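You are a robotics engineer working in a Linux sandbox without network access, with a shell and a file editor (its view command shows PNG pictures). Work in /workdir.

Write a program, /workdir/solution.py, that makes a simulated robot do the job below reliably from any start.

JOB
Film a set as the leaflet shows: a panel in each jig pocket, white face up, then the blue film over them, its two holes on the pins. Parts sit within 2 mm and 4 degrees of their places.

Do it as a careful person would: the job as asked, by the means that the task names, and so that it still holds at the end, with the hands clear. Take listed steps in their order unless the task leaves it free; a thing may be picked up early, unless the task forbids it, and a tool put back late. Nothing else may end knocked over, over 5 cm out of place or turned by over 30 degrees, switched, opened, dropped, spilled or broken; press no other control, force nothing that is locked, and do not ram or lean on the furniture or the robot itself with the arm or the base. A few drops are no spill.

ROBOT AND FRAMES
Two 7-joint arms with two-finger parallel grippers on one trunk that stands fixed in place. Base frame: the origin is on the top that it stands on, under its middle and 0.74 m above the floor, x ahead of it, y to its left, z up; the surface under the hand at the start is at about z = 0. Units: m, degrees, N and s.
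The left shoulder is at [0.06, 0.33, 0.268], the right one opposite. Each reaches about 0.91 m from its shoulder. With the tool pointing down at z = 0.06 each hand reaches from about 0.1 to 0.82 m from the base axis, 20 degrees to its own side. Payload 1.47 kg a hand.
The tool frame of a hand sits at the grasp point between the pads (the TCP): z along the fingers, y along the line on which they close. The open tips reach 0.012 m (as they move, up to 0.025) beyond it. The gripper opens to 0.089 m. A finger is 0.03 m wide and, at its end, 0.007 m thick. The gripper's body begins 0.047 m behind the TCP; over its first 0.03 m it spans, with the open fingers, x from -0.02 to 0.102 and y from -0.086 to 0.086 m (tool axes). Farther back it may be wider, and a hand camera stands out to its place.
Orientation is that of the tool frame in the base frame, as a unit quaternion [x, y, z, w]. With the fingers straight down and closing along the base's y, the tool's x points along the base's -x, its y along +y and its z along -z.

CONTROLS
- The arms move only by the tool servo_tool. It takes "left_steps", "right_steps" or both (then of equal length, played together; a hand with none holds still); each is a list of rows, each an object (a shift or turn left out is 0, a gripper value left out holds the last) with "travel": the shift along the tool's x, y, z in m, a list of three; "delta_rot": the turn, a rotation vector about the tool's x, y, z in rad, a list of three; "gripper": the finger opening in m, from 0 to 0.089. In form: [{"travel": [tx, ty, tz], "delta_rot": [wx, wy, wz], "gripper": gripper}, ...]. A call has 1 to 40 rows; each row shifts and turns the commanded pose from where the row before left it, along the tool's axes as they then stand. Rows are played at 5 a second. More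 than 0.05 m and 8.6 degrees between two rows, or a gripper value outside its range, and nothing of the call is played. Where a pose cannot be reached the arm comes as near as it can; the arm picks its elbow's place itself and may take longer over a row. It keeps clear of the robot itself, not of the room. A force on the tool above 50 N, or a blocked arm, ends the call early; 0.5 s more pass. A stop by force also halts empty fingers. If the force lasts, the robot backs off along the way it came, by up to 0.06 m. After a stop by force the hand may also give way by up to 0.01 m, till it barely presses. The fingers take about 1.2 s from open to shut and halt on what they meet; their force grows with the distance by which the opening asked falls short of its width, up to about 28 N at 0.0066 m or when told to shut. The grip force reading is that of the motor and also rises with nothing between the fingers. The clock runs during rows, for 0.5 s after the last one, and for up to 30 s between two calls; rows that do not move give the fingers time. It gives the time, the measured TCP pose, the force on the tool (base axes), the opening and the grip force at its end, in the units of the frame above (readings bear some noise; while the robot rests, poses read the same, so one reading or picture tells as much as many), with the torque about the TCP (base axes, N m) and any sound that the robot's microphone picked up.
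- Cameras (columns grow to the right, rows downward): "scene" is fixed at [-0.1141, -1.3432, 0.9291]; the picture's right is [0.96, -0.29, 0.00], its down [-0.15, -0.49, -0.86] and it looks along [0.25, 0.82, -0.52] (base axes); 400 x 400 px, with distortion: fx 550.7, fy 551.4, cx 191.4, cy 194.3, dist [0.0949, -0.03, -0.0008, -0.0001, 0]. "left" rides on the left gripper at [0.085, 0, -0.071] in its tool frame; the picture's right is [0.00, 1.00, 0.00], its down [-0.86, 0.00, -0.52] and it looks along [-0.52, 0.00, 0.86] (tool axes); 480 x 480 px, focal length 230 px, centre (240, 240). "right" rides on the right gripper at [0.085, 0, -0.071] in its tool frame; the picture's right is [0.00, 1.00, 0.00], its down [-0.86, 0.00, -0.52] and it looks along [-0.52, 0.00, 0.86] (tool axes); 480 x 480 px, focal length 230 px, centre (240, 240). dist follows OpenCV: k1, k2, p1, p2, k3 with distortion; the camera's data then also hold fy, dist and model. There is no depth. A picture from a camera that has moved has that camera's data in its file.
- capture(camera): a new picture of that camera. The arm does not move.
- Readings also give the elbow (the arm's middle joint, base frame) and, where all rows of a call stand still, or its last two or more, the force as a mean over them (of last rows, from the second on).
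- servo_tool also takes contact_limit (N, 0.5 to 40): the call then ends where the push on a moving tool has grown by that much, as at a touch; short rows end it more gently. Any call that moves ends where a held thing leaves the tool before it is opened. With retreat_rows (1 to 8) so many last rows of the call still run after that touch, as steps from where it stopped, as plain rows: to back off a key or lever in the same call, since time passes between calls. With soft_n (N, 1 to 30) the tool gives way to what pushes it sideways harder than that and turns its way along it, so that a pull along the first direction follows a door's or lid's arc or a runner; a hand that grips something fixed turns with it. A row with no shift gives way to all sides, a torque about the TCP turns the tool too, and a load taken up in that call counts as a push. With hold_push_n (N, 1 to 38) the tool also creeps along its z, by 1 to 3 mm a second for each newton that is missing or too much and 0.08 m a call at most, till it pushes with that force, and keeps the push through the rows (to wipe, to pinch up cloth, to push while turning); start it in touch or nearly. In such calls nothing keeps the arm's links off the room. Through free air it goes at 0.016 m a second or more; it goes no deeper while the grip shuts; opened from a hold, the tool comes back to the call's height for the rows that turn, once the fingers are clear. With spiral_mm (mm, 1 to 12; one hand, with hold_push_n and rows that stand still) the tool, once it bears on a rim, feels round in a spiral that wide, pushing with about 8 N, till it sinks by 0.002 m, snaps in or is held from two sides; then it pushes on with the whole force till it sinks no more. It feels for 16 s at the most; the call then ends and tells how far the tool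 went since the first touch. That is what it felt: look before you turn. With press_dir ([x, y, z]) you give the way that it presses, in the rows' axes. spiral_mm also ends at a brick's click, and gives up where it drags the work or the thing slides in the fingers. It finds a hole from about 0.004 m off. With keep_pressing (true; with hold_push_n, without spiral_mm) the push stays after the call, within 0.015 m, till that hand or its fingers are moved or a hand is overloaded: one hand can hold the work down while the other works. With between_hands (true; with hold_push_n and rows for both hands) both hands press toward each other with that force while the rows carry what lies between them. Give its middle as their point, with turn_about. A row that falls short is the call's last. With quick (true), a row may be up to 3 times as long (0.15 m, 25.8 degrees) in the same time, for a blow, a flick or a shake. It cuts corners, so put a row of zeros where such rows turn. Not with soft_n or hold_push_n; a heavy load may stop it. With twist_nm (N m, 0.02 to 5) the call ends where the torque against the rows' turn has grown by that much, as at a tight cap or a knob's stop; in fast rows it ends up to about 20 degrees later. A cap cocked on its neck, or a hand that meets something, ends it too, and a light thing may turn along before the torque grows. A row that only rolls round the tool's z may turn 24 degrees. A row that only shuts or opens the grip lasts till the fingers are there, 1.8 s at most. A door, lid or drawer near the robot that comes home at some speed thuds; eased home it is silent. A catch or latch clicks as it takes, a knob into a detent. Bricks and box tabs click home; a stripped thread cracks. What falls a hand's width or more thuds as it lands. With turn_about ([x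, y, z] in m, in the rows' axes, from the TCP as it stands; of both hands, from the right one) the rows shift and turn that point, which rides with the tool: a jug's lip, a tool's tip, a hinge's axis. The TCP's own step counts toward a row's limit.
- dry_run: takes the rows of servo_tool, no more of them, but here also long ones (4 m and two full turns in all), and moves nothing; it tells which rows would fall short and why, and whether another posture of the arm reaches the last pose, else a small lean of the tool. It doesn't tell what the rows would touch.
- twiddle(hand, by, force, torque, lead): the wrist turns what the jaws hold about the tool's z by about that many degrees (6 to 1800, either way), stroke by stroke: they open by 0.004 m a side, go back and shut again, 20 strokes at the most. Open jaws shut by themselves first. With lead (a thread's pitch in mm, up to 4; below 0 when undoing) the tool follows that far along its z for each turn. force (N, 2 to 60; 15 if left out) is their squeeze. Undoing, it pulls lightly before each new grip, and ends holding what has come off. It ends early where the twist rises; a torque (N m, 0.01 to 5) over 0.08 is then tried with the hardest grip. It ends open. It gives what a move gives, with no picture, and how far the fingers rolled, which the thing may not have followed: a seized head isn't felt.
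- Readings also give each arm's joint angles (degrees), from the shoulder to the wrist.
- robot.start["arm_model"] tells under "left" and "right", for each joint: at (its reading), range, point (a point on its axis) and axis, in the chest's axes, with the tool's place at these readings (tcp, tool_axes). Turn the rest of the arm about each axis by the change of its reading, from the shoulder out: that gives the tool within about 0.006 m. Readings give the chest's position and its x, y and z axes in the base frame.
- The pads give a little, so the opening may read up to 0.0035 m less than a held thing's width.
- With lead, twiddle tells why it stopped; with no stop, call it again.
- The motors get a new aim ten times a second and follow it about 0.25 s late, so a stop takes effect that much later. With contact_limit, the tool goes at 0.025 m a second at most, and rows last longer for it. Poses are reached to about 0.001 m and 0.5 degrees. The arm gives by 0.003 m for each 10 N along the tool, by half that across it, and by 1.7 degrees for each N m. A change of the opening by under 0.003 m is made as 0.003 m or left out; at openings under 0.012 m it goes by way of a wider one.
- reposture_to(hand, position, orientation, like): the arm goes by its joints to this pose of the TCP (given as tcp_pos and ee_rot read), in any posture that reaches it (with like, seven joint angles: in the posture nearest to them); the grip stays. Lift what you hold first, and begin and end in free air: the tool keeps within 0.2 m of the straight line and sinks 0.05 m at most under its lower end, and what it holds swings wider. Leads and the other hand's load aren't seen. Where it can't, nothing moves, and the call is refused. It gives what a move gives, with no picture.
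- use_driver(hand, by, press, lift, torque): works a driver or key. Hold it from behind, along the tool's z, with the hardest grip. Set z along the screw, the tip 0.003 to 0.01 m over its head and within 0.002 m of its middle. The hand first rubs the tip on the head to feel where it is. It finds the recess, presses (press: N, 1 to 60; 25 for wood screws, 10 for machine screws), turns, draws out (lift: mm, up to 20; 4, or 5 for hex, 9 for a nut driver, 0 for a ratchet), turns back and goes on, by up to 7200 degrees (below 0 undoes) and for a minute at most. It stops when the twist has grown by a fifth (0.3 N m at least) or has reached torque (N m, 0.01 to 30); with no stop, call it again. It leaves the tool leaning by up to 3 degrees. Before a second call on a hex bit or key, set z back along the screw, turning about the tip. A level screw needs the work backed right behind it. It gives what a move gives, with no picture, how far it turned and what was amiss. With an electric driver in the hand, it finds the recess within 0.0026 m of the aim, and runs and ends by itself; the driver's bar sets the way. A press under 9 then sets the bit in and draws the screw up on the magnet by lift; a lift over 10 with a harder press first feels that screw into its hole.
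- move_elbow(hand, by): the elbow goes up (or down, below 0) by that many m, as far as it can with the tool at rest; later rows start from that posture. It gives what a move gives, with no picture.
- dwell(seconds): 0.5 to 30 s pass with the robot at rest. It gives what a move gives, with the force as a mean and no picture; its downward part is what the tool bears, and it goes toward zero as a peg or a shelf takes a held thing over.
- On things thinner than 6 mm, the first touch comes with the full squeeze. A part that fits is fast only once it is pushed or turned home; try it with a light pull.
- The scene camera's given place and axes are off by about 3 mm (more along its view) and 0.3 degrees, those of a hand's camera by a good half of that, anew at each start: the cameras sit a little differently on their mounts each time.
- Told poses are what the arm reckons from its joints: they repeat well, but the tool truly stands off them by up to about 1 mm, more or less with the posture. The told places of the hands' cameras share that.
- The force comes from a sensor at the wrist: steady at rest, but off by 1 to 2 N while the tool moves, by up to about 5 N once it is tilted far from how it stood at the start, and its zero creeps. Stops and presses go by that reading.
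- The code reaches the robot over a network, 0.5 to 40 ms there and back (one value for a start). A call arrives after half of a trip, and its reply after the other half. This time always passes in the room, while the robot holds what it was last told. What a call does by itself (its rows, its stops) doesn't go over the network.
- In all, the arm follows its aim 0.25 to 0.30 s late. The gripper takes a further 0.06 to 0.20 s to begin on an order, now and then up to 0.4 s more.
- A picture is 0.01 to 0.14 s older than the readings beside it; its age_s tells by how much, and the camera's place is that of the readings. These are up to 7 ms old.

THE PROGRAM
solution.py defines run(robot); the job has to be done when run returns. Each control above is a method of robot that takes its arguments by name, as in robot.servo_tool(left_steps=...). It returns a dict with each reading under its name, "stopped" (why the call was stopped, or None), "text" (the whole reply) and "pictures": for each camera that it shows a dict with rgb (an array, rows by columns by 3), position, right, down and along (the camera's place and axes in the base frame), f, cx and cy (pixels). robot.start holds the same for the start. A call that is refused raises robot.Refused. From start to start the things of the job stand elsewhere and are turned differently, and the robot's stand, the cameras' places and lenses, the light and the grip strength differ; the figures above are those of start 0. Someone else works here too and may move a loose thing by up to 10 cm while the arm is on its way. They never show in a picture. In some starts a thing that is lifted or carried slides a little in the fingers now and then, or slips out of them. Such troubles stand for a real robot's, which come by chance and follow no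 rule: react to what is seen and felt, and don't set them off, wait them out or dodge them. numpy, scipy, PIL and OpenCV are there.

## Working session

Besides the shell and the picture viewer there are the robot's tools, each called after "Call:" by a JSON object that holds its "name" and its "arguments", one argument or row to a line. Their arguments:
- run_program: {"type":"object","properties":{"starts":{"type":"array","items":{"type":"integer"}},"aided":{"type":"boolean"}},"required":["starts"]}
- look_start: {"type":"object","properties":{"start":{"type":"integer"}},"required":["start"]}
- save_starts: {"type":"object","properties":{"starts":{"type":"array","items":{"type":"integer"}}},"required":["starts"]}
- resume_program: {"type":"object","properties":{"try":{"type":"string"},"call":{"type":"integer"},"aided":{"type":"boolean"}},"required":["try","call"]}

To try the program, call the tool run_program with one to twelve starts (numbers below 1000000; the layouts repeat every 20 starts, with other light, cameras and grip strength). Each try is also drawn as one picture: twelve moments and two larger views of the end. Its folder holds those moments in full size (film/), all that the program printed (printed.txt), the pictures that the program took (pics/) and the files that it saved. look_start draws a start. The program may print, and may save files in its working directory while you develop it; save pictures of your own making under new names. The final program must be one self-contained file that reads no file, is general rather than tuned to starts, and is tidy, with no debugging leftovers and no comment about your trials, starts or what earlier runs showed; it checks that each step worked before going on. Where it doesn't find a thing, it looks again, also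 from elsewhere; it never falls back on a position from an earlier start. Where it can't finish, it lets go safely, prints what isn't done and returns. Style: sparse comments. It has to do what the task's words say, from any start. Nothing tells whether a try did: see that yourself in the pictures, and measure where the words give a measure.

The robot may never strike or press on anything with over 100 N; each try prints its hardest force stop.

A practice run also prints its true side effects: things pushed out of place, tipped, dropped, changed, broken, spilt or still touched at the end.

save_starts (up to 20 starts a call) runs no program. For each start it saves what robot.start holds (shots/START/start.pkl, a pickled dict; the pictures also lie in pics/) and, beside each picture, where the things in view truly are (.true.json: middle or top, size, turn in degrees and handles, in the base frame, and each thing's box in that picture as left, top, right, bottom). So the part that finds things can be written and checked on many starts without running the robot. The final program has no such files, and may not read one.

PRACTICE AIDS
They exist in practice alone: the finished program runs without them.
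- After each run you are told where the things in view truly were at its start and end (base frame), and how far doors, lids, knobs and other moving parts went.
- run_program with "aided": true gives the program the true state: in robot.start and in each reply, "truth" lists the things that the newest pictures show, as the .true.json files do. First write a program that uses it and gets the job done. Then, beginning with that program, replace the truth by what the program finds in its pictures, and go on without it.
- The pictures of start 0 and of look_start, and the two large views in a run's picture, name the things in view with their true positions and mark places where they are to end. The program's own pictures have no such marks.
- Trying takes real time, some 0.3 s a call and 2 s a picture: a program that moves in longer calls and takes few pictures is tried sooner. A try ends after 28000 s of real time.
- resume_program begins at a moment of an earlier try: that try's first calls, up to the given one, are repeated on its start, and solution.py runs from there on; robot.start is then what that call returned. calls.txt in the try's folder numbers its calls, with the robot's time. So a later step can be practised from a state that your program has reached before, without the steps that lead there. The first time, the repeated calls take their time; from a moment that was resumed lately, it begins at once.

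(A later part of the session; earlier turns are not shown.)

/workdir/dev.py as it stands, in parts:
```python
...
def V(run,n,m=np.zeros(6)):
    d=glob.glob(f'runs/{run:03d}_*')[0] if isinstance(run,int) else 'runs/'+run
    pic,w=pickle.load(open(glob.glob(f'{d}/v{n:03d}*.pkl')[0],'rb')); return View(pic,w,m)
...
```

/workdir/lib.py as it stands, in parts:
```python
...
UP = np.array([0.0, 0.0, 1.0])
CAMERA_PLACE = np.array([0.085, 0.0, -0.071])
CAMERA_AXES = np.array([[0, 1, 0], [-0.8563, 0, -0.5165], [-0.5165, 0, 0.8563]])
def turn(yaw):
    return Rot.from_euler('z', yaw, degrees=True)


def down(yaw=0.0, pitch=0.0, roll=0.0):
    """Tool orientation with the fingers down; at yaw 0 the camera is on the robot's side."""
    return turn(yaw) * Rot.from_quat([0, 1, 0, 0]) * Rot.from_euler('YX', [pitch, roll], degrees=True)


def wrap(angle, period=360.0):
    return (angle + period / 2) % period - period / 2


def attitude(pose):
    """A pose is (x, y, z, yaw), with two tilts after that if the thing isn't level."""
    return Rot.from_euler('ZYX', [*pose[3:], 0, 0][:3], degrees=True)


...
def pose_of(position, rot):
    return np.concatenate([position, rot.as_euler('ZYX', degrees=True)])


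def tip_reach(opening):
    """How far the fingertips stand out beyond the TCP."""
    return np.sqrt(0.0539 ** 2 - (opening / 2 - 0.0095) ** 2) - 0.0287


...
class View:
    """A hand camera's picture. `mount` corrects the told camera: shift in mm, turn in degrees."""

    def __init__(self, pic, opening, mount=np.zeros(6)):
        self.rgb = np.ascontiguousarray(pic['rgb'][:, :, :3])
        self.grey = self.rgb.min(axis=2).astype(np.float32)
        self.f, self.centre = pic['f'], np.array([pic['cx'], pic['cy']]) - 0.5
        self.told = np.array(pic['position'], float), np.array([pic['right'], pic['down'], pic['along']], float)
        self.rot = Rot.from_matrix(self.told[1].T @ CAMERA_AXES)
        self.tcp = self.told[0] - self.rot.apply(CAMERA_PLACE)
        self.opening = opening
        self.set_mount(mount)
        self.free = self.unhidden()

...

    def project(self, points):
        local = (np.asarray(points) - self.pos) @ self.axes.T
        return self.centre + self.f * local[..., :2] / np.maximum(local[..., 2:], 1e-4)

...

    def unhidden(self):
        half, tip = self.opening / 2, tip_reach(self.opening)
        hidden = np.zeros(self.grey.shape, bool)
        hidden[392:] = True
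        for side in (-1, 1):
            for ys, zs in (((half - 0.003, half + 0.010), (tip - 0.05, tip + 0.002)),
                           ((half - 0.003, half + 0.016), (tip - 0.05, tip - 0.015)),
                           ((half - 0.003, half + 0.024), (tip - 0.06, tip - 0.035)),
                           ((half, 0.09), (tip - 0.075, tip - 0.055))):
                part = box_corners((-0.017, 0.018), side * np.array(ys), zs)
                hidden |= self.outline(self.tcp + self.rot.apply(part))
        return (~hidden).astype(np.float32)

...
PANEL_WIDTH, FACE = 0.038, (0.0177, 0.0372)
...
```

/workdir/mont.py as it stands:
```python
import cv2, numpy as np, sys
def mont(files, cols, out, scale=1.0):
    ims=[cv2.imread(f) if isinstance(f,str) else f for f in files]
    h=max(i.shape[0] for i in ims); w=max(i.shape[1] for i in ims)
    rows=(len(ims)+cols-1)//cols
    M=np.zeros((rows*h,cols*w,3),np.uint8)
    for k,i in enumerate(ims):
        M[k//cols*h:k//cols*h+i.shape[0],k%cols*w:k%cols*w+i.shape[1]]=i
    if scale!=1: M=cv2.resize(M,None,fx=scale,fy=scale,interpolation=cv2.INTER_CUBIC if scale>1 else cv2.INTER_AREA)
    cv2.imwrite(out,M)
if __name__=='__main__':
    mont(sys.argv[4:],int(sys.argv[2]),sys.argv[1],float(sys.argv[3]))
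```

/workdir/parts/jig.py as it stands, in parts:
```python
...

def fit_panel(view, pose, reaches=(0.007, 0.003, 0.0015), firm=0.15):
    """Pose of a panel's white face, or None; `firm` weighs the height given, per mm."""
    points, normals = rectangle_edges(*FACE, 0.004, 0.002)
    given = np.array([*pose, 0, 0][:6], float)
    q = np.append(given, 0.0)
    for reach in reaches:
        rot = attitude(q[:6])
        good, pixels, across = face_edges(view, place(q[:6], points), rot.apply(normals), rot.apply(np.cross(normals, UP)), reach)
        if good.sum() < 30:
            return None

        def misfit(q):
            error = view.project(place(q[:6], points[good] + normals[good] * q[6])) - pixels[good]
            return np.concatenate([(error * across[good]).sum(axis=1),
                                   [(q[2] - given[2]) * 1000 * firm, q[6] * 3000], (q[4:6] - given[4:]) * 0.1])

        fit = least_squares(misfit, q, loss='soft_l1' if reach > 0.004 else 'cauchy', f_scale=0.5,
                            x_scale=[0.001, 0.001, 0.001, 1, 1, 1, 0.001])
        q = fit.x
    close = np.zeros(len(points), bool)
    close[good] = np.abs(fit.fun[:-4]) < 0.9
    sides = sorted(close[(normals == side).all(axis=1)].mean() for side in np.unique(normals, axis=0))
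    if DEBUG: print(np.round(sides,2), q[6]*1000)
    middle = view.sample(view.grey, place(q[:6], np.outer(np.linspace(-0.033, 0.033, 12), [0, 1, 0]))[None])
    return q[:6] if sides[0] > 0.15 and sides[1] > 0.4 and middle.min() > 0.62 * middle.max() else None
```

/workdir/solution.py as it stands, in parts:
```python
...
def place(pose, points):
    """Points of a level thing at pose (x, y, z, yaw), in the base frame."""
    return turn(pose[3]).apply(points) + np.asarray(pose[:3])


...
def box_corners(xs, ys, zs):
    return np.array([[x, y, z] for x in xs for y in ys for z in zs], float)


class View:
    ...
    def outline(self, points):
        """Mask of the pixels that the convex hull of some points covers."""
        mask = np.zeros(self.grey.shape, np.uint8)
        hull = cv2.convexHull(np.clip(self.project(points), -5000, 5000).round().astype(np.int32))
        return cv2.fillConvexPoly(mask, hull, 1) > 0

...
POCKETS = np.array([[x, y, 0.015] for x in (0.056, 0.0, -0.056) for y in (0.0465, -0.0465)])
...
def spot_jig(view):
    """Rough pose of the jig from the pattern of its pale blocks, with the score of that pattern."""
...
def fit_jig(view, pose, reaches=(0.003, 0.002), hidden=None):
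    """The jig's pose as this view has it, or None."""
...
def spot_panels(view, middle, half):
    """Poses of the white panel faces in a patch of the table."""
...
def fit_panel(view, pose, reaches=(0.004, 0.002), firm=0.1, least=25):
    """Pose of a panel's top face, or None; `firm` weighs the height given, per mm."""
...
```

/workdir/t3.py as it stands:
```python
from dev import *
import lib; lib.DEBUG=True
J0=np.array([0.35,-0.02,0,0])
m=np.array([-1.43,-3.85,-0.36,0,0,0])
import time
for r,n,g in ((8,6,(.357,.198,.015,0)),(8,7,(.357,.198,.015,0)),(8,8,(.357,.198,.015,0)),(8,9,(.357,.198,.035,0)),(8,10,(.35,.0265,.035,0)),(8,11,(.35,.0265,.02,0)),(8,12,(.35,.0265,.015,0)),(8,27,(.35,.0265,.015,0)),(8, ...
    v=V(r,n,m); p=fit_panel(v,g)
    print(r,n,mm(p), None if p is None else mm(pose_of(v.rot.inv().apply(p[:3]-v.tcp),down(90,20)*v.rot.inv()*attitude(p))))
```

```bash
cd /workdir && sed -i 's/reaches=(0.007, 0.003, 0.0015), firm=0.15/reaches=(0.011, 0.005, 0.003, 0.0015), firm=0.15/' parts/jig.py && cat parts/{view,jig}.py > lib.py && python3 t3.py | tail -6
cat > parts/motion.py <<'E'


SHOULDER = {'left': np.array([0.06, 0.33]), 'right': np.array([0.06, -0.33])}
SIDE = {'left': 1, 'right': -1}
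CLEAR = 0.31  # a hand this high passes over everything on the table


def polar(hand, position):
    dx, dy = position[:2] - SHOULDER[hand]
    return np.hypot(dx, dy), np.degrees(np.arctan2(dy, dx))


def heading(rot):
    across = rot.apply([0, 1, 0])
    return np.degrees(np.arctan2(-across[0], across[1]))


def wrist(hand, position, yaw, near=0.0):
    """About what the last joint reads with the elbow up; past its range the elbow has to swing out."""
    return near + wrap(SIDE[hand] * (yaw - polar(hand, position)[1]) - 180 - near)


class Arms:
    """Moves the hands in the base frame, keeping track of the pose that each was last told."""

    def __init__(self, robot):
        self.robot, self.state = robot, robot.start
        self.aim = {hand: self.pose(hand) for hand in SIDE}
        self.mount = {hand: np.zeros(3) for hand in SIDE}
        self.fence = 0.3

    def pose(self, hand):
        return np.array(self.state[hand + '_tcp_pos']), Rot.from_quat(self.state[hand + '_ee_rot'])

    def force(self, hand):
        return np.array(self.state[hand + '_force'])

    def opening(self, hand):
        return self.state[hand + '_gripper_width']

    def look(self, hand):
        return View(self.robot.capture(camera=hand)['pictures'][hand], self.opening(hand), self.mount[hand])

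    def look_down(self, hand, spot, height, yaw, pitch=20):
        """A picture with the camera that high above a spot."""
        rot = down(yaw, pitch)
        self.swing(hand, np.array([spot[0], spot[1], height]) - rot.apply(CAMERA_PLACE), rot)
        return self.look(hand)

    def rows(self, hand, path):
        rows, (position, rot) = [], self.aim[hand]
        for next_position, next_rot in path:
            rows.append({'travel': rot.inv().apply(next_position - position).tolist(),
                         'delta_rot': (rot.inv() * next_rot).as_rotvec().tolist()})
            position, rot = next_position, next_rot
        return rows

    def play(self, paths, **options):
        """Follows a list of close poses for one hand or both. False if a call was stopped."""
        for first in range(0, len(next(iter(paths.values()))), 40):
            parts = {hand: path[first:first + 40] for hand, path in paths.items()}
            steps = {hand + '_steps': self.rows(hand, part) for hand, part in parts.items()}
            self.state = self.robot.servo_tool(**steps, **options)
            for hand, part in parts.items():
                self.update_aim(hand, *part[-1])
            if self.state['stopped']:
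                return False
        return True

    def update_aim(self, hand, position, rot):
        now, now_rot = self.pose(hand)
        loaded = np.linalg.norm(self.force(hand)) > 2.5
        if self.state['stopped'] or np.linalg.norm(now - position) > (0.01 if loaded else 0.004):
            self.aim[hand] = now, now_rot
        else:
            gain = 0.0 if loaded else 0.5
            self.aim[hand] = position + gain * (now - position), rot * Rot.from_rotvec(gain * (rot.inv() * now_rot).as_rotvec())

    def line(self, goals, step=0.04, **options):
        """Moves one hand or both straight to (position, orientation)."""
        spans = {hand: (np.asarray(position) - self.aim[hand][0], (self.aim[hand][1].inv() * rot).as_rotvec())
                 for hand, (position, rot) in goals.items()}
        count = int(max(max(np.linalg.norm(shift) / step, np.linalg.norm(spin) / 0.13) for shift, spin in spans.values())) + 1
        return self.play({hand: [(self.aim[hand][0] + shift * t, self.aim[hand][1] * Rot.from_rotvec(spin * t))
                                 for t in np.arange(1, count + 1) / count]
                          for hand, (shift, spin) in spans.items()}, **options)

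    def go(self, hand, position, rot, step=0.04, **options):
        return self.line({hand: (position, rot)}, step, **options)

    def shift(self, hand, by, step=0.04, **options):
        return self.go(hand, self.aim[hand][0] + by, self.aim[hand][1], step, **options)

    def rise(self, hand, height):
        if self.aim[hand][0][2] < height - 0.003:
            self.shift(hand, UP * (height - self.aim[hand][0][2]))

    def swing(self, hand, position, rot, step=0.04, near=None):
        """Moves round the shoulder and behind the fence, turning the way that the wrist has room for."""
        start, start_rot = self.aim[hand]
        joint = wrist(hand, start, heading(start_rot), self.state[hand + '_joint angles'][6])
        goal = wrist(hand, position, heading(rot), joint if near is None else near)
        if near is None and abs(goal) > 190:
            goal = wrap(goal)
        (r0, a0), (r1, a1) = polar(hand, start), polar(hand, position)
        spin = a1 - a0 + SIDE[hand] * (goal - joint)
        lean = (start_rot.inv() * turn(-spin) * rot).as_rotvec()
        t = np.linspace(0, 1, 400)[:, None]
        angle = np.radians(a0 + t * (a1 - a0))
        radius = np.minimum(r0 + t * (r1 - r0), (max(self.fence, start[0], position[0]) - 0.06) / np.maximum(np.cos(angle), 0.01))
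        points = np.hstack([SHOULDER[hand] + radius * np.hstack([np.cos(angle), np.sin(angle)]), start[2] + t * (position[2] - start[2])])
        effort = np.maximum(np.linalg.norm(np.diff(points, axis=0), axis=1) / step,
                            (np.radians(abs(spin)) + np.linalg.norm(lean)) / 399 / (3.2 * step)).cumsum()
        count = int(effort[-1]) + 1
        picks = np.minimum(np.searchsorted(effort, effort[-1] * np.arange(1, count + 1) / count) + 1, 399)
        return self.play({hand: [(points[i], turn(spin * t[i, 0]) * start_rot * Rot.from_rotvec(lean * t[i, 0])) for i in picks]})

    def settle(self, goals, within=0.0004, tries=5):
        """Repeats a move until the joints, which go in small jumps, leave the tools close to their poses."""
        for _ in range(tries):
            self.line(goals)
            if all(np.linalg.norm((self.pose(hand)[0] - position)[:2]) <= within for hand, (position, _) in goals.items()):
                break

    def grip(self, openings):
        self.state = self.robot.servo_tool(**{hand + '_steps': [{'gripper': width}, {}] for hand, width in openings.items()})

    def park(self, hand):
        self.rise(hand, CLEAR if self.aim[hand][0][0] > self.fence else 0.15)
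        position = np.array([0.27, 0.45 * SIDE[hand], CLEAR + 0.02])
        self.swing(hand, position, down(SIDE[hand] * 90))
        try:
            self.state = self.robot.move_elbow(hand=hand, by=0.3)
        except self.robot.Refused:
            pass
        self.aim[hand] = self.pose(hand)
E
python3 - <<'E'
s=open('/workdir/parts/view.py').read()
s=s.replace('''`mount` corrects the told camera: shift in mm, turn in degrees."""

    def __init__(self, pic, opening, mount=np.zeros(6)):''','''`mount` is how far the camera truly sits off its told place, in its own axes."""

    def __init__(self, pic, opening, mount):''')
a=s.index("        self.told = "); b=s.index("    def project")
s=s[:a]+'''        self.axes = np.array([pic['right'], pic['down'], pic['along']], float)
        self.pos = pic['position'] + mount @ self.axes
        self.rot = Rot.from_matrix(self.axes.T @ CAMERA_AXES)
        self.tcp = pic['position'] - self.rot.apply(CAMERA_PLACE)
        self.free = self.unhidden(opening)

'''+s[b:]
s=s.replace('''    def unhidden(self):
        half, tip = self.opening / 2, tip_reach(self.opening)''','''    def unhidden(self, opening):
        half, tip = opening / 2, tip_reach(opening)''')
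open('/workdir/parts/view.py','w').write(s)
E
cat > parts/rec.py <<'E'


import pickle, sys
_count = [0]
def _rec(self, hand):
    reply = self.robot.capture(camera=hand)
    pic = reply['pictures'][hand]
    f = sys._getframe(1)
    if f.f_code.co_name == 'look_down': f = f.f_back
    name = f'v{_count[0]:03d}_{hand}_{f.f_code.co_name}'
    _count[0] += 1
    pickle.dump((pic, self.opening(hand), self.mount[hand].copy()), open(name + '.pkl', 'wb'))
    print('  [view]', name, 't=%.0f' % self.state['clock'])
    return View(pic, self.opening(hand), self.mount[hand])
Arms.look = _rec
_play = Arms.play
def _p(self, paths, **options):
    ok = _play(self, paths, **options)
    for hand, path in paths.items():
        err = np.linalg.norm(self.pose(hand)[0] - path[-1][0]); rerr = np.degrees((self.pose(hand)[1].inv() * path[-1][1]).magnitude())
        if (not ok and 'contact_limit' not in options) or (ok and (err > 0.004 or rerr > 2)):
            print('  [short]', hand, mm(path[-1][0]), round(err * 1000, 1), round(rerr, 1), self.state['stopped'], self.state[hand + '_joint angles'])
    return ok
Arms.play = _p
np.set_printoptions(suppress=True, precision=2, linewidth=200)
def mm(p): return None if p is None else np.array(p) * ([1000, 1000, 1000, 1, 1, 1][:len(p)])
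log = print
E
python3 - <<'E'
s=open('/workdir/dev.py').read()
a=s.index('def V('); b=s.index('def mm')
s=s[:a]+'''def V(run,n,m=None):
    d=glob.glob(f'runs/{run:03d}_*')[0] if isinstance(run,int) else 'runs/'+run
    t=pickle.load(open(glob.glob(f'{d}/v{n:03d}*.pkl')[0],'rb'))
    return View(t[0],t[1],m if m is not None else t[2] if len(t)>2 else np.zeros(3))
'''+s[b:]
open('/workdir/dev.py','w').write(s)
E
head -8 runs/006_start6/calls.txt; tail -45 runs/006_start6/solution.py | head -20
```

```text
[0.62 1.   1.   1.  ] 0.0377987250994732
9 7 [210.2   99.41  32.35  -0.28  -0.41  -0.04] [-7.07 -0.02 22.55 -0.29 -0.56  0.02]
[0.62 1.   1.   1.  ] 0.028999888254779334
9 7 [210.2   99.38  32.41  -0.28  -0.39  -0.07] [-7.03 -0.03 22.5  -0.29 -0.54 -0.02]
8 28 None None
8 28 None None
1 1.8 s servo_tool
2 4.3 s servo_tool
3 4.4 s capture
4 6.7 s servo_tool
5 6.7 s capture
6 8.7 s servo_tool
7 8.7 s capture
8 10.7 s servo_tool
    a.go('right', [0.3, -0.3, 0.3], down())
    a.go(h, [0.32, 0.0, 0.3], down())
    v = a.look(h); sc, jig = spot_jig(v); print(sc, mm(jig))
    a.go(h, [0.36, 0.0, 0.2], down(0, 45)); a.look(h)
    a.go(h, [jig[0] + 0.01, jig[1], 0.12], down())
    jig = fit_jig(a.look(h), jig, (0.005, 0.003, 0.002)); print('jig', mm(jig))
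    a.go(h, [jig[0], 0.25, 0.15], down())
    panels = spot_panels(a.look(h), (jig[0], 0.25), (0.2, 0.2)); print([mm(p) for p in panels])
    panels.sort(key=lambda p: p[0])
    tests = [(2.0, 0, 0), (1.5, 1.0, 0), (2.5, 0, 1.0), (2.0, -1.5, 0), (4.0, 0, -1.5), (2.0, 2.0, 2.0)]
    for pocket, p, (bite, dx, dy) in zip(POCKETS, panels, tests):
        print('=====', bite, dx, dy)
        a.grip({h: 0.085})
        a.go(h, [p[0], p[1], 0.06], down(p[3]))
        p = fit_panel(a.look(h), p); print('panel', mm(p))
        a.go(h, [p[0], p[1], 0.04], down(p[3]))
        p = fit_panel(a.look(h), p); print('panel', mm(p))
        z = 0.015 - bite / 1000 + tip_reach(0.076)
        a.settle(h, np.array([p[0], p[1], z]), down(p[3]), (0.001, 0.001, 0.0002))
        print('at', mm(a.pose(h)[0]), z)
```

```bash
cd /workdir && python3 - <<'E'
s=open('parts/motion.py').read()
a=s.index("    def look_down"); b=s.index("    def rows")
s=s[:a]+'''    def look_down(self, hand, spot, height, yaw, pitch=0):
        """A picture from that height which has the spot well clear of the fingers."""
        rot = down(yaw, pitch)
        ray = rot.apply(np.array([0, -0.3, 1]) @ CAMERA_AXES)
        self.swing(hand, np.array([spot[0], spot[1], 0]) + ray * height / ray[2] - rot.apply(CAMERA_PLACE), rot)
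        return self.look(hand)

'''+s[b:]
open('parts/motion.py','w').write(s)
E
cat > parts/panels.py <<'E'


class Unfinished(Exception):
    """The job can't be carried on."""


def grip_on(panel):
    """Tool pose on a panel's long edges, tilted so that only the fingers' corners, which fit a pocket's gap, dip."""
    rot = attitude(panel) * down(90, 20)
    return place(panel, [0, 0.006, -0.0065]) - rot.apply([-0.015, 0, tip_reach(PANEL_WIDTH)]), rot


def sits_in(panel, jig, pocket):
    off = np.abs(attitude(jig).inv().apply(panel[:3] - place(jig, pocket)))
    return off[:2].max() < 0.001 and abs(wrap(panel[3] - jig[3], 180)) < 1.5 and np.abs(panel[4:]).max() < 3


class Panels:
    """The left hand's work: a panel into each pocket."""

    def __init__(self, arms, jig):
        self.arms, self.jig = arms, jig

    def fill(self):
        seated, loose = [], []
        for _ in range(24):
            if not loose:
                seated, loose = self.survey()
                log('seated', seated, [mm(p) for p in loose])
            if all(seated):
                return
            if not loose:
                break
            index = seated.index(False)
            spot = place(self.jig, POCKETS[index])
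            loose.sort(key=lambda p: np.linalg.norm((p[:2] - spot[:2]) * [2, 1]) - (np.abs(p[:2] - self.jig[:2]).max() < 0.15))
            held = self.take(loose.pop(0))
            seated[index] = held is not None and self.seat(held, POCKETS[index])
            if not seated[index] or all(seated):
                loose = []
                seated[index] = False
        raise Unfinished(f'{seated.count(False)} of the pockets have no panel seated, and the film is not on')

    def survey(self):
        """Which pockets are filled, and where the other panels lie."""
        arms = self.arms
        arms.rise('left', 0.08)
        view = arms.look_down('left', self.jig, 0.21, 90, 10)
        jig = self.seen_jig(view)
        fits = [fit_panel(view, np.append(place(jig, pocket), jig[3])) for pocket in POCKETS]
        seated = [bool(fit is not None and sits_in(fit, jig, pocket)) for fit, pocket in zip(fits, POCKETS)]
        taken = [fit for fit, good in zip(fits, seated) if good]
        loose = []

        def note(panels):
            for panel in panels:
                if panel is not None and all(np.linalg.norm(panel[:2] - other[:2]) > 0.015 for other in taken + loose):
                    loose.append(panel)

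        note(fits + spot_panels(view, jig, (0.14, 0.16)))
        for offset, yaw in (((0, 0.26), 90), ((0, 0.12), 45), ((0, 0.38), 90), ((-0.1, 0.1), 135), ((0, -0.12), 90)):
            if len(taken) + len(loose) >= len(POCKETS):
                break
            spot = self.jig[:2] + offset
            note(spot_panels(arms.look_down('left', spot, 0.39, yaw), spot, (0.24, 0.24)))
        return seated, loose

    def seen_jig(self, view, hidden=None):
        fit = fit_jig(view, self.jig, hidden=hidden)
        return fit if fit is not None and np.linalg.norm(fit[:2] - self.jig[:2]) < 0.003 else self.jig

    def holds(self):
        return abs(self.arms.opening('left') - PANEL_WIDTH) < 0.0025 and self.arms.state['left_gripper_force'] > 4

    def let_go(self):
        self.arms.grip({'left': 0.047})
        self.arms.shift('left', UP * 0.028, 0.015)

    def take(self, panel):
        """Lifts a panel. Gives its pose in the tool's frame, or None."""
        arms = self.arms
        if abs(arms.opening('left') - 0.047) > 0.003:
            arms.grip({'left': 0.047})
        for _ in range(3):
            position, rot = grip_on(panel[:4])
            position[2] = max(position[2], 0.037) + 0.026
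            if arms.aim['left'][0][2] > 0.12:
                arms.swing('left', position + UP * 0.04, rot)
            arms.go('left', position, rot)
            view = arms.look('left')
            guesses = [panel] + [p for p in spot_panels(view, panel, (0.07, 0.08)) if np.linalg.norm(p[:2] - panel[:2]) < 0.025]
            fit = next((fit for fit in (fit_panel(view, guess, firm=0.05) for guess in guesses) if fit is not None), None)
            log('panel', mm(panel), '->', mm(fit))
            if fit is None:
                return None
            steady = np.linalg.norm(fit[:3] - panel[:3]) < 0.007 and abs(fit[3] - panel[3]) < 5
            panel = fit if np.abs(fit[4:]).max() > 2.5 else fit[:4]
            if steady:
                break
        position, rot = grip_on(panel)
        arms.go('left', position + UP * 0.011, rot)
        arms.go('left', position, rot, 0.001, contact_limit=2.5)
        log('  down', mm(arms.pose('left')[0] - position), arms.force('left'))
        if arms.pose('left')[0][2] - position[2] < 0.0055:
            arms.grip({'left': PANEL_WIDTH - 0.004})
        if not self.holds():
            self.let_go()
            return None
        position, rot = arms.pose('left')
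        held = pose_of(rot.inv().apply(panel[:3] - position), rot.inv() * attitude(panel))
        arms.shift('left', UP * (max(0.042, panel[2] + 0.012) - panel[2]), 0.012)
        return held

    def seat(self, held, pocket):
        """Carries the held panel over a pocket, lowers it till it touches and lets go. True if it then sits."""
        arms, jig = self.arms, self.jig
        for height in (0.027, 0.006, 0.006, 0.006):
            rot = attitude(jig) * attitude(held).inv()
            position = place(jig, pocket) - rot.apply(held[:3])
            if self.holds():
                arms.settle({'left': (position + UP * height, rot)}, 0.0005, 1 if height > 0.01 else 4)
            if not self.holds():
                log('  LOST')
                self.let_go()
                return False
            view = arms.look('left')
            panel = fit_panel(view, pose_of(view.tcp + view.rot.apply(held[:3]), view.rot * attitude(held)), firm=0.3)
            if panel is None:
                log('  no fit in hand')
                continue
            jig = self.seen_jig(view, view.outline(place(panel, box_corners((-0.022, 0.022), (-0.042, 0.042), (0, -0.003)))))
            held = pose_of(view.rot.inv().apply(panel[:3] - view.tcp), view.rot.inv() * attitude(panel))
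            off = panel[:2] - place(jig, pocket)[:2]
            log('  held', mm(held), 'off', mm(off), panel[3:] , 'jig', mm(jig))
            if height < 0.01 and np.abs(off).max() < 0.0007 and abs(panel[3] - jig[3]) < 0.7:
                break
        arms.go('left', position - UP * 0.003, rot, 0.0005, contact_limit=2.0)
        log('  touch', mm(arms.pose('left')[0] - position))
        self.let_go()
        view = arms.look('left')
        jig = self.seen_jig(view)
        panel = fit_panel(view, np.append(place(jig, pocket), jig[3]))
        log('  placed', None if panel is None else (mm(panel[:3] - place(jig, pocket)), panel[3:]))
        return bool(panel is not None and sits_in(panel, jig, pocket))
E
cat > job_e3.py <<'E'


def find_jig(arms):
    for spot, yaw in (((0.32, -0.03), 0), ((0.32, -0.15), 45), ((0.32, 0.1), 45)):
        score, jig = spot_jig(arms.look_down('left', spot, 0.42, yaw, 15))
        log('jig', score, mm(jig))
        if score > 0.3:
            return jig
    raise Unfinished('the jig was not found')


def calibrate(arms, hand, jig, yaws):
    """Sets a camera's mount from views of the jig at different turns of the hand, and gives the jig's pose."""
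    axes, fits = [], []
    for yaw in yaws:
        view = arms.look_down(hand, jig[:2] + [0.02, 0], 0.18, yaw, 15)
        fit = fit_jig(view, jig, (0.007, 0.004, 0.002))
        log('cal', mm(fit))
        if fit is not None:
            axes.append(view.axes)
            fits.append(fit)
    if len(fits) < 2:
        raise Unfinished('the jig is not clearly seen')
    terms = np.concatenate([np.hstack([np.eye(3)[:, :2], -a.T]) for a in axes])
    solution = np.linalg.lstsq(terms, np.concatenate([fit[:3] for fit in fits]), rcond=None)[0]
    arms.mount[hand] += solution[2:]
    log('mount', mm(solution[2:]), mm(solution[:2]))
    return np.array([*solution[:2], 0, np.mean([fit[3] for fit in fits])])


def run(robot):
    arms = Arms(robot)
    try:
        for hand in SIDE:
            arms.rise(hand, CLEAR + 0.02)
        for hand in SIDE:
            arms.park(hand)
        log(arms.state['left_joint angles'], arms.state['right_joint angles'])
        for spot, yaw in (((0.45, -0.48), -90), ((0.1, -0.58), -180), ((0.25, -0.2), -45)):
            arms.look_down('right', spot, 0.42, yaw, 10)
        arms.park('right')
        jig = find_jig(arms)
        arms.fence = jig[0] + 0.03
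        jig = calibrate(arms, 'left', jig, (0, 90))
        Panels(arms, jig).fill()
        arms.park('left')
    except Unfinished as reason:
        print('Not done:', reason)
E
cat parts/{view,jig,motion,rec,panels}.py job_e3.py > solution.py; python3 -c "import solution"
```

```text
(no output)
```

Call:
{"name": "run_program", "arguments": {
  "starts": [6,14]
}}

```text
start 6: the program ran to its end; ended at 228 s after 214 calls; force stops 0; side effects: none; picture: runs/010_start6/film.png
truly, at the start (base frame, m): framed light panel middle [0.411, 0.292, 0.014], turned -91.0 degrees; framed light panel middle [0.417, 0.199, 0.014], turned -90.0 degrees; framed light panel middle [0.347, 0.299, 0.014], turned -87.0 degrees; framed light panel middle [0.357, 0.198, 0.014], turned -92.0 degrees; framed light panel middle [0.274, 0.298, 0.014], turned -91.0 degrees; framed light panel middle [0.282, 0.197, 0.014], turned -90.0 degrees; blue tabbed film middle [0.522, -0.535, 0.013], turned -73.0 degrees; filming leaflet middle [0.584, -0.137, 0.133], turned -89.0 degrees
truly, at the end (base frame, m): framed light panel middle [0.294, -0.066, 0.014], turned -90.0 degrees; framed light panel middle [0.406, 0.028, 0.015], turned -90.0 degrees; framed light panel middle [0.351, -0.066, 0.014], turned -90.0 degrees; framed light panel middle [0.406, -0.066, 0.014], turned -90.0 degrees; framed light panel middle [0.294, 0.028, 0.015], turned -90.0 degrees; framed light panel middle [0.35, 0.027, 0.014], turned -90.0 degrees; blue tabbed film middle [0.522, -0.535, 0.013], turned -73.0 degrees
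iew] v046_left_seat t=161
  held [  -4.97   -0.44   21.63  -88.51   -0.47 -157.51] off [-0.35  1.51] [ 0.02 -0.35  0.36] jig [350.39 -19.09   0.51   0.05]
  [view] v047_left_seat t=162
  held [  -5.01   -0.43   21.67  -88.49   -0.53 -157.46] off [0.03 0.64] [-0.05  0.42  0.3 ] jig [350.4  -18.91   0.52   0.05]
  touch [ 0.16 -0.68  2.4 ]
  [view] v048_left_seat t=167
  placed (array([0.46, 0.21, 0.48]), array([-0.01, -0.67, -0.34]))
  [view] v049_left_take t=171
panel [275.05 300.28  15.     0.  ] -> [274.04 298.29  17.64  -0.58   0.78  -0.94]
  down [-0.04 -0.72  0.85] [ 1.3 -0.8  0.3]
  [view] v050_left_seat t=181
  held [  -6.71   -0.6    21.46  -90.3     0.11 -160.15] off [0.32 0.63] [-0.14  0.08 -0.37] jig [350.32 -18.89   0.26  -0.05]
  [view] v051_left_seat t=185
  held [  -6.76   -0.63   21.62  -90.35   -0.07 -159.84] off [0.16 1.56] [-0.14  0.36  0.61] jig [350.26 -18.97   0.46   0.02]
  [view] v052_left_seat t=186
  held [  -6.84   -0.62   21.68  -90.23    0.26 -159.84] off [0.14 1.39] [-0.15 -0.1  -0.1 ] jig [350.18 -18.92   0.59   0.  ]
  [view] v053_left_seat t=189
  held [  -6.81   -0.61   21.62  -90.26    0.26 -159.85] off [-0.56  0.61] [-0.15 -0.09 -0.08] jig [350.19 -18.9    0.6    0.  ]
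  touch [ 0.37 -0.03  2.79]
  [view] v054_left_seat t=193
  placed (array([0.09, 1.17, 2.42]), array([-0.18, -0.53,  1.39]))
  [view] v055_left_survey t=195
  [view] v056_left_survey t=197
seated [True, True, True, True, True, False] [array([411.05, 295.28,  15.  ,   0.  ])]
  [view] v057_left_take t=201
panel [411.05 295.28  15.     0.  ] -> [411.17 292.85  17.35  -0.63   0.66  -0.37]
  down [ 0.03 -0.59  0.33] [ 1.  -1.1  0.4]
  [view] v058_left_seat t=210
  held [  -6.29   -0.54   20.41  -89.82    0.29 -159.8 ] off [ 0.8  -2.28] [-0.25 -0.34  0.41] jig [350.79 -18.45   0.62  -0.08]
  [view] v059_left_seat t=212
  held [  -6.11   -0.54   20.28  -89.82    0.21 -159.81] off [-0.19  1.6 ] [-0.26  0.05  0.01] jig [350.38 -18.67   0.7   -0.  ]
  [view] v060_left_seat t=213
  held [  -6.15   -0.54   20.31  -89.8     0.23 -159.86] off [-0.17  1.6 ] [-0.27  0.03 -0.04] jig [350.35 -18.64   0.68  -0.  ]
  [view] v061_left_seat t=214
  held [  -6.08   -0.53   20.24  -89.81    0.23 -159.88] off [-0.67  0.47] [-0.27 -0.   -0.07] jig [350.74 -18.35   0.72  -0.18]
  touch [-0.2  -0.77  3.33]
  [view] v062_left_seat t=218
  placed (array([-0.49, -0.02,  0.64]), array([-0.09, -0.34, -0.4 ]))
  [view] v063_left_survey t=221
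seated [True, True, True, True, True, True] []

start 14: the program ran to its end; ended at 872 s after 817 calls; force stops 0; side effects: none; picture: runs/010_start14/film.png
truly, at the start (base frame, m): framed light panel middle [0.319, 0.295, 0.014], turned -86.0 degrees; framed light panel middle [0.317, 0.199, 0.014], turned -90.0 degrees; framed light panel middle [0.253, 0.297, 0.014], turned -91.0 degrees; framed light panel middle [0.255, 0.199, 0.014], turned -86.0 degrees; framed light panel middle [0.19, 0.298, 0.014], turned -90.0 degrees; framed light panel middle [0.185, 0.196, 0.014], turned -91.0 degrees; blue tabbed film middle [0.409, -0.361, 0.016], turned -7.0 degrees; filming leaflet middle [0.487, 0.015, 0.133], turned -91.0 degrees
truly, at the end (base frame, m): framed light panel middle [0.315, 0.349, 0.009], turned -91.0 degrees; framed light panel middle [0.317, 0.199, 0.014], turned -90.0 degrees; framed light panel middle [0.253, 0.297, 0.014], turned -91.0 degrees; framed light panel middle [0.255, 0.199, 0.014], turned -86.0 degrees; framed light panel middle [0.19, 0.298, 0.014], turned -90.0 degrees; framed light panel middle [0.185, 0.196, 0.014], turned -91.0 degrees; blue tabbed film middle [0.409, -0.361, 0.016], turned -7.0 degrees; filming leaflet middle [0.487, 0.015, 0.133], turned -91.0 degrees
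 15.  ,   0.  ]), array([254.38, 199.73,  15.  ,   4.09])]
  [view] v265_left_take t=819
panel [313.86 349.73  10.25  -1.02  -0.8  -12.41] -> [314.89 349.24   9.02  -1.12   0.56 -12.15]
  down [0.02 0.31 1.7 ] [-0.1  0.2  1.1]
  [view] v266_left_seat t=826
  held [  -6.9    -0.01   23.29  -90.65    1.19 -159.97] off [0.09 0.23] [-0.11 -1.07  0.41] jig [258.3  302.38  -0.22  -1.04]
  [view] v267_left_seat t=828
  held [  -6.71    0.02   23.13  -90.55    1.32 -159.93] off [-0.55  1.11] [-0.87 -0.17 -0.06] jig [258.19 302.52  -0.54  -1.04]
  [view] v268_left_seat t=829
  held [  -6.71    0.01   23.1   -90.61    1.25 -159.97] off [-0.49  1.15] [-1.35  0.28  0.24] jig [258.08 302.42  -0.47  -1.02]
  [view] v269_left_seat t=830
  held [  -6.75    0.02   23.13  -90.55    1.32 -159.94] off [-0.57  1.34] [-1.35  0.2   0.28] jig [258.45 302.44  -0.35  -1.08]
  touch [-0.27  0.09 -1.12]
  [view] v270_left_seat t=836
  placed (array([ 1.2 ,  1.55, -5.58]), array([ -0.4 ,   0.04, -12.28]))
  [view] v271_left_survey t=838
  [view] v272_left_survey t=841
  [view] v273_left_survey t=843
  [view] v274_left_survey t=845
  [view] v275_left_survey t=848
  [view] v276_left_survey t=850
seated [False, False, False, False, False, False] [array([314.29, 349.91,  10.35,  -0.5 ,  -0.63, -12.2 ]), array([252.53, 296.89,  15.  ,   0.  ]), array([191.03, 297.89,  15.  ,   0.  ]), array([184.63, 199.23,  15.  ,  -0.95]), array([316.42, 198.8 ,  15.  ,  -1.06]), array([254.74, 199.41,  15.  ,   4.4 ])]
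  [view] v277_left_take t=853
panel [314.29 349.91  10.35  -0.5   -0.63 -12.2 ] -> [315.63 349.62   8.97  -0.53   0.05 -12.33]
  down [0.01 0.15 1.76] [-0.2  0.   1. ]
  [view] v278_left_seat t=861
  held [  -7.23   -0.03   23.38  -90.73    0.14 -159.43] off [-0.08  0.18] [-0.62 -0.19  0.6 ] jig [258.27 302.61  -0.11  -1.08]
  [view] v279_left_seat t=862
  held [  -7.23   -0.03   23.34  -90.72    0.11 -159.45] off [0.2  1.15] [-1.13  0.19  0.08] jig [258.27 302.53  -0.56  -0.99]
  [view] v280_left_seat t=863
  held [  -7.24   -0.03   23.41  -90.7     0.21 -159.35] off [0.14 1.04] [-1.1  -0.22 -0.08] jig [258.34 302.53  -0.54  -1.  ]
  [view] v281_left_seat t=866
  held [  -7.13   -0.04   23.25  -90.73    0.1  -159.45] off [-0.27  0.89] [-1.15  0.24  0.12] jig [258.52 302.56  -0.38  -1.07]
  touch [-0.24 -0.24 -1.52]
  [view] v282_left_seat t=872
  placed (array([-0.1 ,  0.65, -5.84]), array([ -1.05,  -0.42, -12.36]))
Not done: 6 of the pockets have no panel seated, and the film is not on
```

```bash
cd /workdir && grep -v '\[view\]' runs/010_start6/printed.txt | cut -c1-175 | head -70; echo; head -24 runs/010_start14/printed.txt | cut -c1-175; python3 - <<'E'
from dev import *
ims=[V('010_start14',n).rgb[:,:,::-1] for n in range(0,6)]+[V('010_start6',n).rgb[:,:,::-1] for n in (0,1,2,3,6,63)]
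mont(ims,4,'v/a.png')
E
```

```text
[-16.3, -47.4, -8.3, 138.0, -6.1, 89.4, -112.2] [-3.7, -49.4, -15.7, 137.5, -11.9, 90.9, -104.3]
jig 0.6155834 [354. -16.   0.   0.]
cal [353.29 -17.3   -0.48   0.05]
cal [348.14 -15.97  -0.65   0.02]
mount [-1.9  -2.97 -1.45] [350.05 -19.22]
seated [False, False, False, False, False, False] [array([417.05, 201.28,  15.  ,   0.  ]), array([411.05, 295.28,  15.  ,   0.  ]), array([357.31, 199.88,  15.  ,  -2.12]), a
panel [417.05 201.28  15.     0.  ] -> [416.72 199.39  16.34  -0.42   0.44  -0.35]
  down [-0.42 -0.53  0.34] [ 0.8 -1.4  0.8]
  held [  -6.76   -0.6    20.52  -90.12   -0.19 -159.38] off [ 1.11 -1.14] [ 0.04 -0.    0.29] jig [350.09 -18.97   0.61   0.05]
  held [  -6.55   -0.59   20.39  -90.     -0.04 -159.24] off [-0.3   1.27] [-0.05 -0.13  0.44] jig [349.93 -19.04   0.38   0.08]
  held [  -6.47   -0.59   20.28  -90.06   -0.15 -159.35] off [-0.32  1.19] [ 0.    0.27 -0.1 ] jig [349.84 -18.94   0.43   0.06]
  held [  -6.5    -0.57   20.31  -90.01   -0.   -159.31] off [-0.36  1.3 ] [-0.01  0.11 -0.04] jig [349.87 -19.01   0.44   0.06]
  touch [ 0.25 -0.02  2.71]
  placed (array([-0.15,  1.03,  2.33]), array([0.01, 0.2 , 1.42]))
seated [True, False, False, False, False, False] [array([411.05, 295.78,  15.  ,   0.  ]), array([357.76, 200.65,  15.  ,  -1.74]), array([347.39, 302.28,  15.  ,   3.5 ]), ar
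panel [357.76 200.65  15.    -1.74] -> [356.98 198.51  15.34  -1.94  -0.1    0.18]
  down [ 0.01 -0.05  0.14] [ 1.1 -1.2  1. ]
  held [  -4.81   -0.61   19.4   -89.95    0.29 -159.96] off [ 0.15 -1.  ] [-0.26 -0.5   0.08] jig [350.17 -18.67   0.27   0.12]
  held [  -4.71   -0.59   19.34  -89.91    0.37 -160.  ] off [0.04 1.15] [ 0.25  0.12 -0.03] jig [350.   -18.49   0.12   0.07]
  held [  -4.73   -0.59   19.41  -89.91    0.34 -159.89] off [0.09 1.01] [-0.26  0.12  0.05] jig [350.1  -18.85   0.24   0.13]
  held [  -4.7    -0.58   19.35  -89.88    0.4  -160.01] off [-0.1   0.96] [ 0.21  0.07 -0.06] jig [349.94 -18.79  -0.07   0.12]
  touch [ 0.17 -0.01  4.01]
  placed (array([-0.32,  1.12,  2.86]), array([ 0.13, -0.27,  1.55]))
seated [True, False, False, False, False, False] [array([405.86, -63.16,  18.19,   0.34,  -0.68,   2.72]), array([412.05, 295.28,  15.  ,   0.  ]), array([347.89, 301.36,  15.
panel [405.86 -63.16  18.19   0.34  -0.68   2.72] -> [405.88 -63.98  17.81   0.14   0.58   1.34]
  down [ 0.32 -1.15 -0.73] [ 1.2 -1.2  1. ]
  held [  -6.62   -0.65   19.55  -90.14   -0.29 -158.02] off [ 0.72 -1.72] [0.13 0.31 2.02] jig [350.02 -18.42  -0.05   0.16]
  held [  -6.68   -0.58   19.62  -89.97   -0.1  -158.02] off [-0.38  1.15] [-0.   -0.25  0.17] jig [350.11 -18.8    0.1    0.09]
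  held [  -6.68   -0.6    19.6   -90.02   -0.23 -157.98] off [0.12 0.84] [-0.   -0.05  0.27] jig [350.12 -18.73   0.17   0.08]
  held [  -6.65   -0.61   19.57  -89.95   -0.01 -157.94] off [0.06 0.82] [ 0.    0.02 -0.1 ] jig [350.21 -18.63   0.47   0.03]
  touch [ 0.39 -0.8   2.86]
  placed (array([-0.29, -0.14,  1.41]), array([ 0.1,  0.1, -0.3]))
panel [282.55 199.28  15.     0.  ] -> [281.9  197.69  17.03  -0.06   0.48  -0.59]
  down [0.5  0.48 0.35] [ 1.1 -0.6  0.6]
  held [  -4.89   -0.55   21.33  -89.71   -0.42 -159.73] off [ 0.28 -2.26] [-0.16  0.19  0.03] jig [350.14 -18.75   0.41  -0.01]
  held [  -4.86   -0.54   21.32  -89.71   -0.35 -159.58] off [-0.31  1.23] [-0.17 -0.23  0.49] jig [350.39 -18.73   0.48   0.02]
  held [  -4.76   -0.54   21.22  -89.76   -0.49 -159.67] off [-0.22  1.01] [0.32 0.25 0.  ] jig [350.21 -18.98   0.31   0.03]
  held [  -4.72   -0.53   21.19  -89.68   -0.32 -159.67] off [-0.18  0.73] [-0.21  0.06 -0.  ] jig [350.16 -18.84   0.42   0.07]
  touch [ 0.43 -0.52  2.95]
  placed (array([ 0.25, -0.17,  1.22]), array([ 0.03,  0.19, -0.18]))
panel [347.89 301.36  15.     3.5 ] -> [347.   299.13  16.76   3.3   -0.12  -0.24]
  down [0.22 0.23 0.02] [ 1.1 -0.8  0.6]
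  held [  -5.21   -0.6    20.72  -89.96    0.01 -160.09] off [-0.39 -1.15] [ 0.15 -0.22 -0.01] jig [350.24 -18.69   0.3    0.1 ]
  held [  -5.12   -0.56   20.63  -89.86   -0.03 -160.23] off [0.14 1.46] [-0.42  0.21  0.15] jig [350.26 -18.74   0.32   0.08]
  held [  -5.21   -0.56   20.74  -89.89    0.04 -160.14] off [0.06 1.18] [0.09 0.14 0.23] jig [350.26 -18.72   0.28   0.15]
  held [  -5.14   -0.58   20.68  -89.9    -0.03 -160.11] off [0.14 1.2 ] [0.08 0.21 0.26] jig [350.22 -18.7    0.21   0.12]
  touch [0.16 0.08 3.04]
  placed (array([0.41, 1.19, 2.65]), array([ 0.11, -0.23,  1.56]))
seated [True, True, True, False, False, False] [array([351.02, -63.46,  16.48,   0.16,  -0.19,   2.72]), array([412.05, 295.28,  15.  ,   0.  ]), array([275.05, 300.28,  15.  
panel [351.02 -63.46  16.48   0.16  -0.19   2.72] -> [350.91 -63.67  18.05   0.19  -0.11   1.27]
  down [-0.41  0.64  0.33] [ 1.2 -1.2  0.5]
  held [  -4.86   -0.43   21.39  -88.62   -0.64 -157.76] off [-1.3 -1.5] [-1.5  -0.24  1.95] jig [350.27 -18.78   0.5    0.11]
  held [  -4.97   -0.44   21.63  -88.51   -0.47 -157.51] off [-0.35  1.51] [ 0.02 -0.35  0.36] jig [350.39 -19.09   0.51   0.05]
  held [  -5.01   -0.43   21.67  -88.49   -0.53 -157.46] off [0.03 0.64] [-0.05  0.42  0.3 ] jig [350.4  -18.91   0.52   0.05]
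  touch [ 0.16 -0.68  2.4 ]
  placed (array([0.46, 0.21, 0.48]), array([-0.01, -0.67, -0.34]))
panel [275.05 300.28  15.     0.  ] -> [274.04 298.29  17.64  -0.58   0.78  -0.94]
  down [-0.04 -0.72  0.85] [ 1.3 -0.8  0.3]
  held [  -6.71   -0.6    21.46  -90.3     0.11 -160.15] off [0.32 0.63] [-0.14  0.08 -0.37] jig [350.32 -18.89   0.26  -0.05]
  held [  -6.76   -0.63   21.62  -90.35   -0.07 -159.84] off [0.16 1.56] [-0.14  0.36  0.61] jig [350.26 -18.97   0.46   0.02]
  held [  -6.84   -0.62   21.68  -90.23    0.26 -159.84] off [0.14 1.39] [-0.15 -0.1  -0.1 ] jig [350.18 -18.92   0.59   0.  ]
  held [  -6.81   -0.61   21.62  -90.26    0.26 -159.85] off [-0.56  0.61] [-0.15 -0.09 -0.08] jig [350.19 -18.9    0.6    0.  ]
  touch [ 0.37 -0.03  2.79]
  placed (array([0.09, 1.17, 2.42]), array([-0.18, -0.53,  1.39]))
seated [True, True, True, True, True, False] [array([411.05, 295.28,  15.  ,   0.  ])]
panel [411.05 295.28  15.     0.  ] -> [411.17 292.85  17.35  -0.63   0.66  -0.37]
  down [ 0.03 -0.59  0.33] [ 1.  -1.1  0.4]
  held [  -6.29   -0.54   20.41  -89.82    0.29 -159.8 ] off [ 0.8  -2.28] [-0.25 -0.34  0.41] jig [350.79 -18.45   0.62  -0.08]
  held [  -6.11   -0.54   20.28  -89.82    0.21 -159.81] off [-0.19  1.6 ] [-0.26  0.05  0.01] jig [350.38 -18.67   0.7   -0.  ]
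  held [  -6.15   -0.54   20.31  -89.8     0.23 -159.86] off [-0.17  1.6 ] [-0.27  0.03 -0.04] jig [350.35 -18.64   0.68  -0.  ]

[-8.5, -48.8, -13.0, 137.9, -9.7, 90.0, -107.2] [-17.6, -47.1, -7.4, 137.8, -5.4, 89.2, -112.8]
  [view] v000_right_run t=14
  [view] v001_right_run t=18
  [view] v002_right_run t=23
  [view] v003_left_find_jig t=30
jig 0.6865306 [254. 302.   0.   0.]
  [view] v004_left_calibrate t=34
cal [258.43 301.83   5.21  -1.06]
  [view] v005_left_calibrate t=38
cal [258.44 303.63   5.3   -1.02]
mount [ 0.91 -2.32  4.8 ] [257.53 302.74]
  [view] v006_left_survey t=39
  [view] v007_left_survey t=41
  [view] v008_left_survey t=43
  [view] v009_left_survey t=45
  [view] v010_left_survey t=47
  [view] v011_left_survey t=50
seated [False, False, False, False, False, False] [array([317.64, 295.32,  15.  ,   3.37]), array([252.73, 296.92,  15.  ,   0.  ]), array([191.23, 297.92,  15.  ,   0.  ]), a
  [view] v012_left_take t=55
panel [317.64 295.32  15.     3.37] -> [318.67 294.41  12.41   3.46  -0.25  -0.83]
  down [ 0.04 -0.15 -0.82] [-0.2 -0.3  0.4]
  [view] v013_left_seat t=62
  held [  -5.45   -0.02   19.62  -89.81   -0.23 -160.36] off [-1.   -0.62] [-1.12  0.19 -0.11] jig [258.22 302.25  -0.22  -1.04]
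  [view] v014_left_seat t=65Traceback (most recent call last):
  File "<stdin>", line 2, in <module>
  File "/workdir/dev.py", line 27, in V
    return View(t[0],t[1],m if m is not None else t[2] if len(t)>2 else np.zeros(3))
  File "/workdir/lib.py", line 59, in __init__
    self.set_mount(mount)
    ~~~~~~~~~~~~~~^^^^^^^
  File "/workdir/lib.py", line 65, in set_mount
    self.axes = Rot.from_rotvec(mount[3:], degrees=True).as_matrix().T @ axes
                ~~~~~~~~~~~~~~~^^^^^^^^^^^^^^^^^^^^^^^^^
  File "scipy/spatial/transform/_rotation.pyx", line 1280, in scipy.spatial.transform._rotation.Rotation.from_rotvec
ValueError: Expected `rot_vec` to have shape (3,) or (N, 3), got (0,)
```

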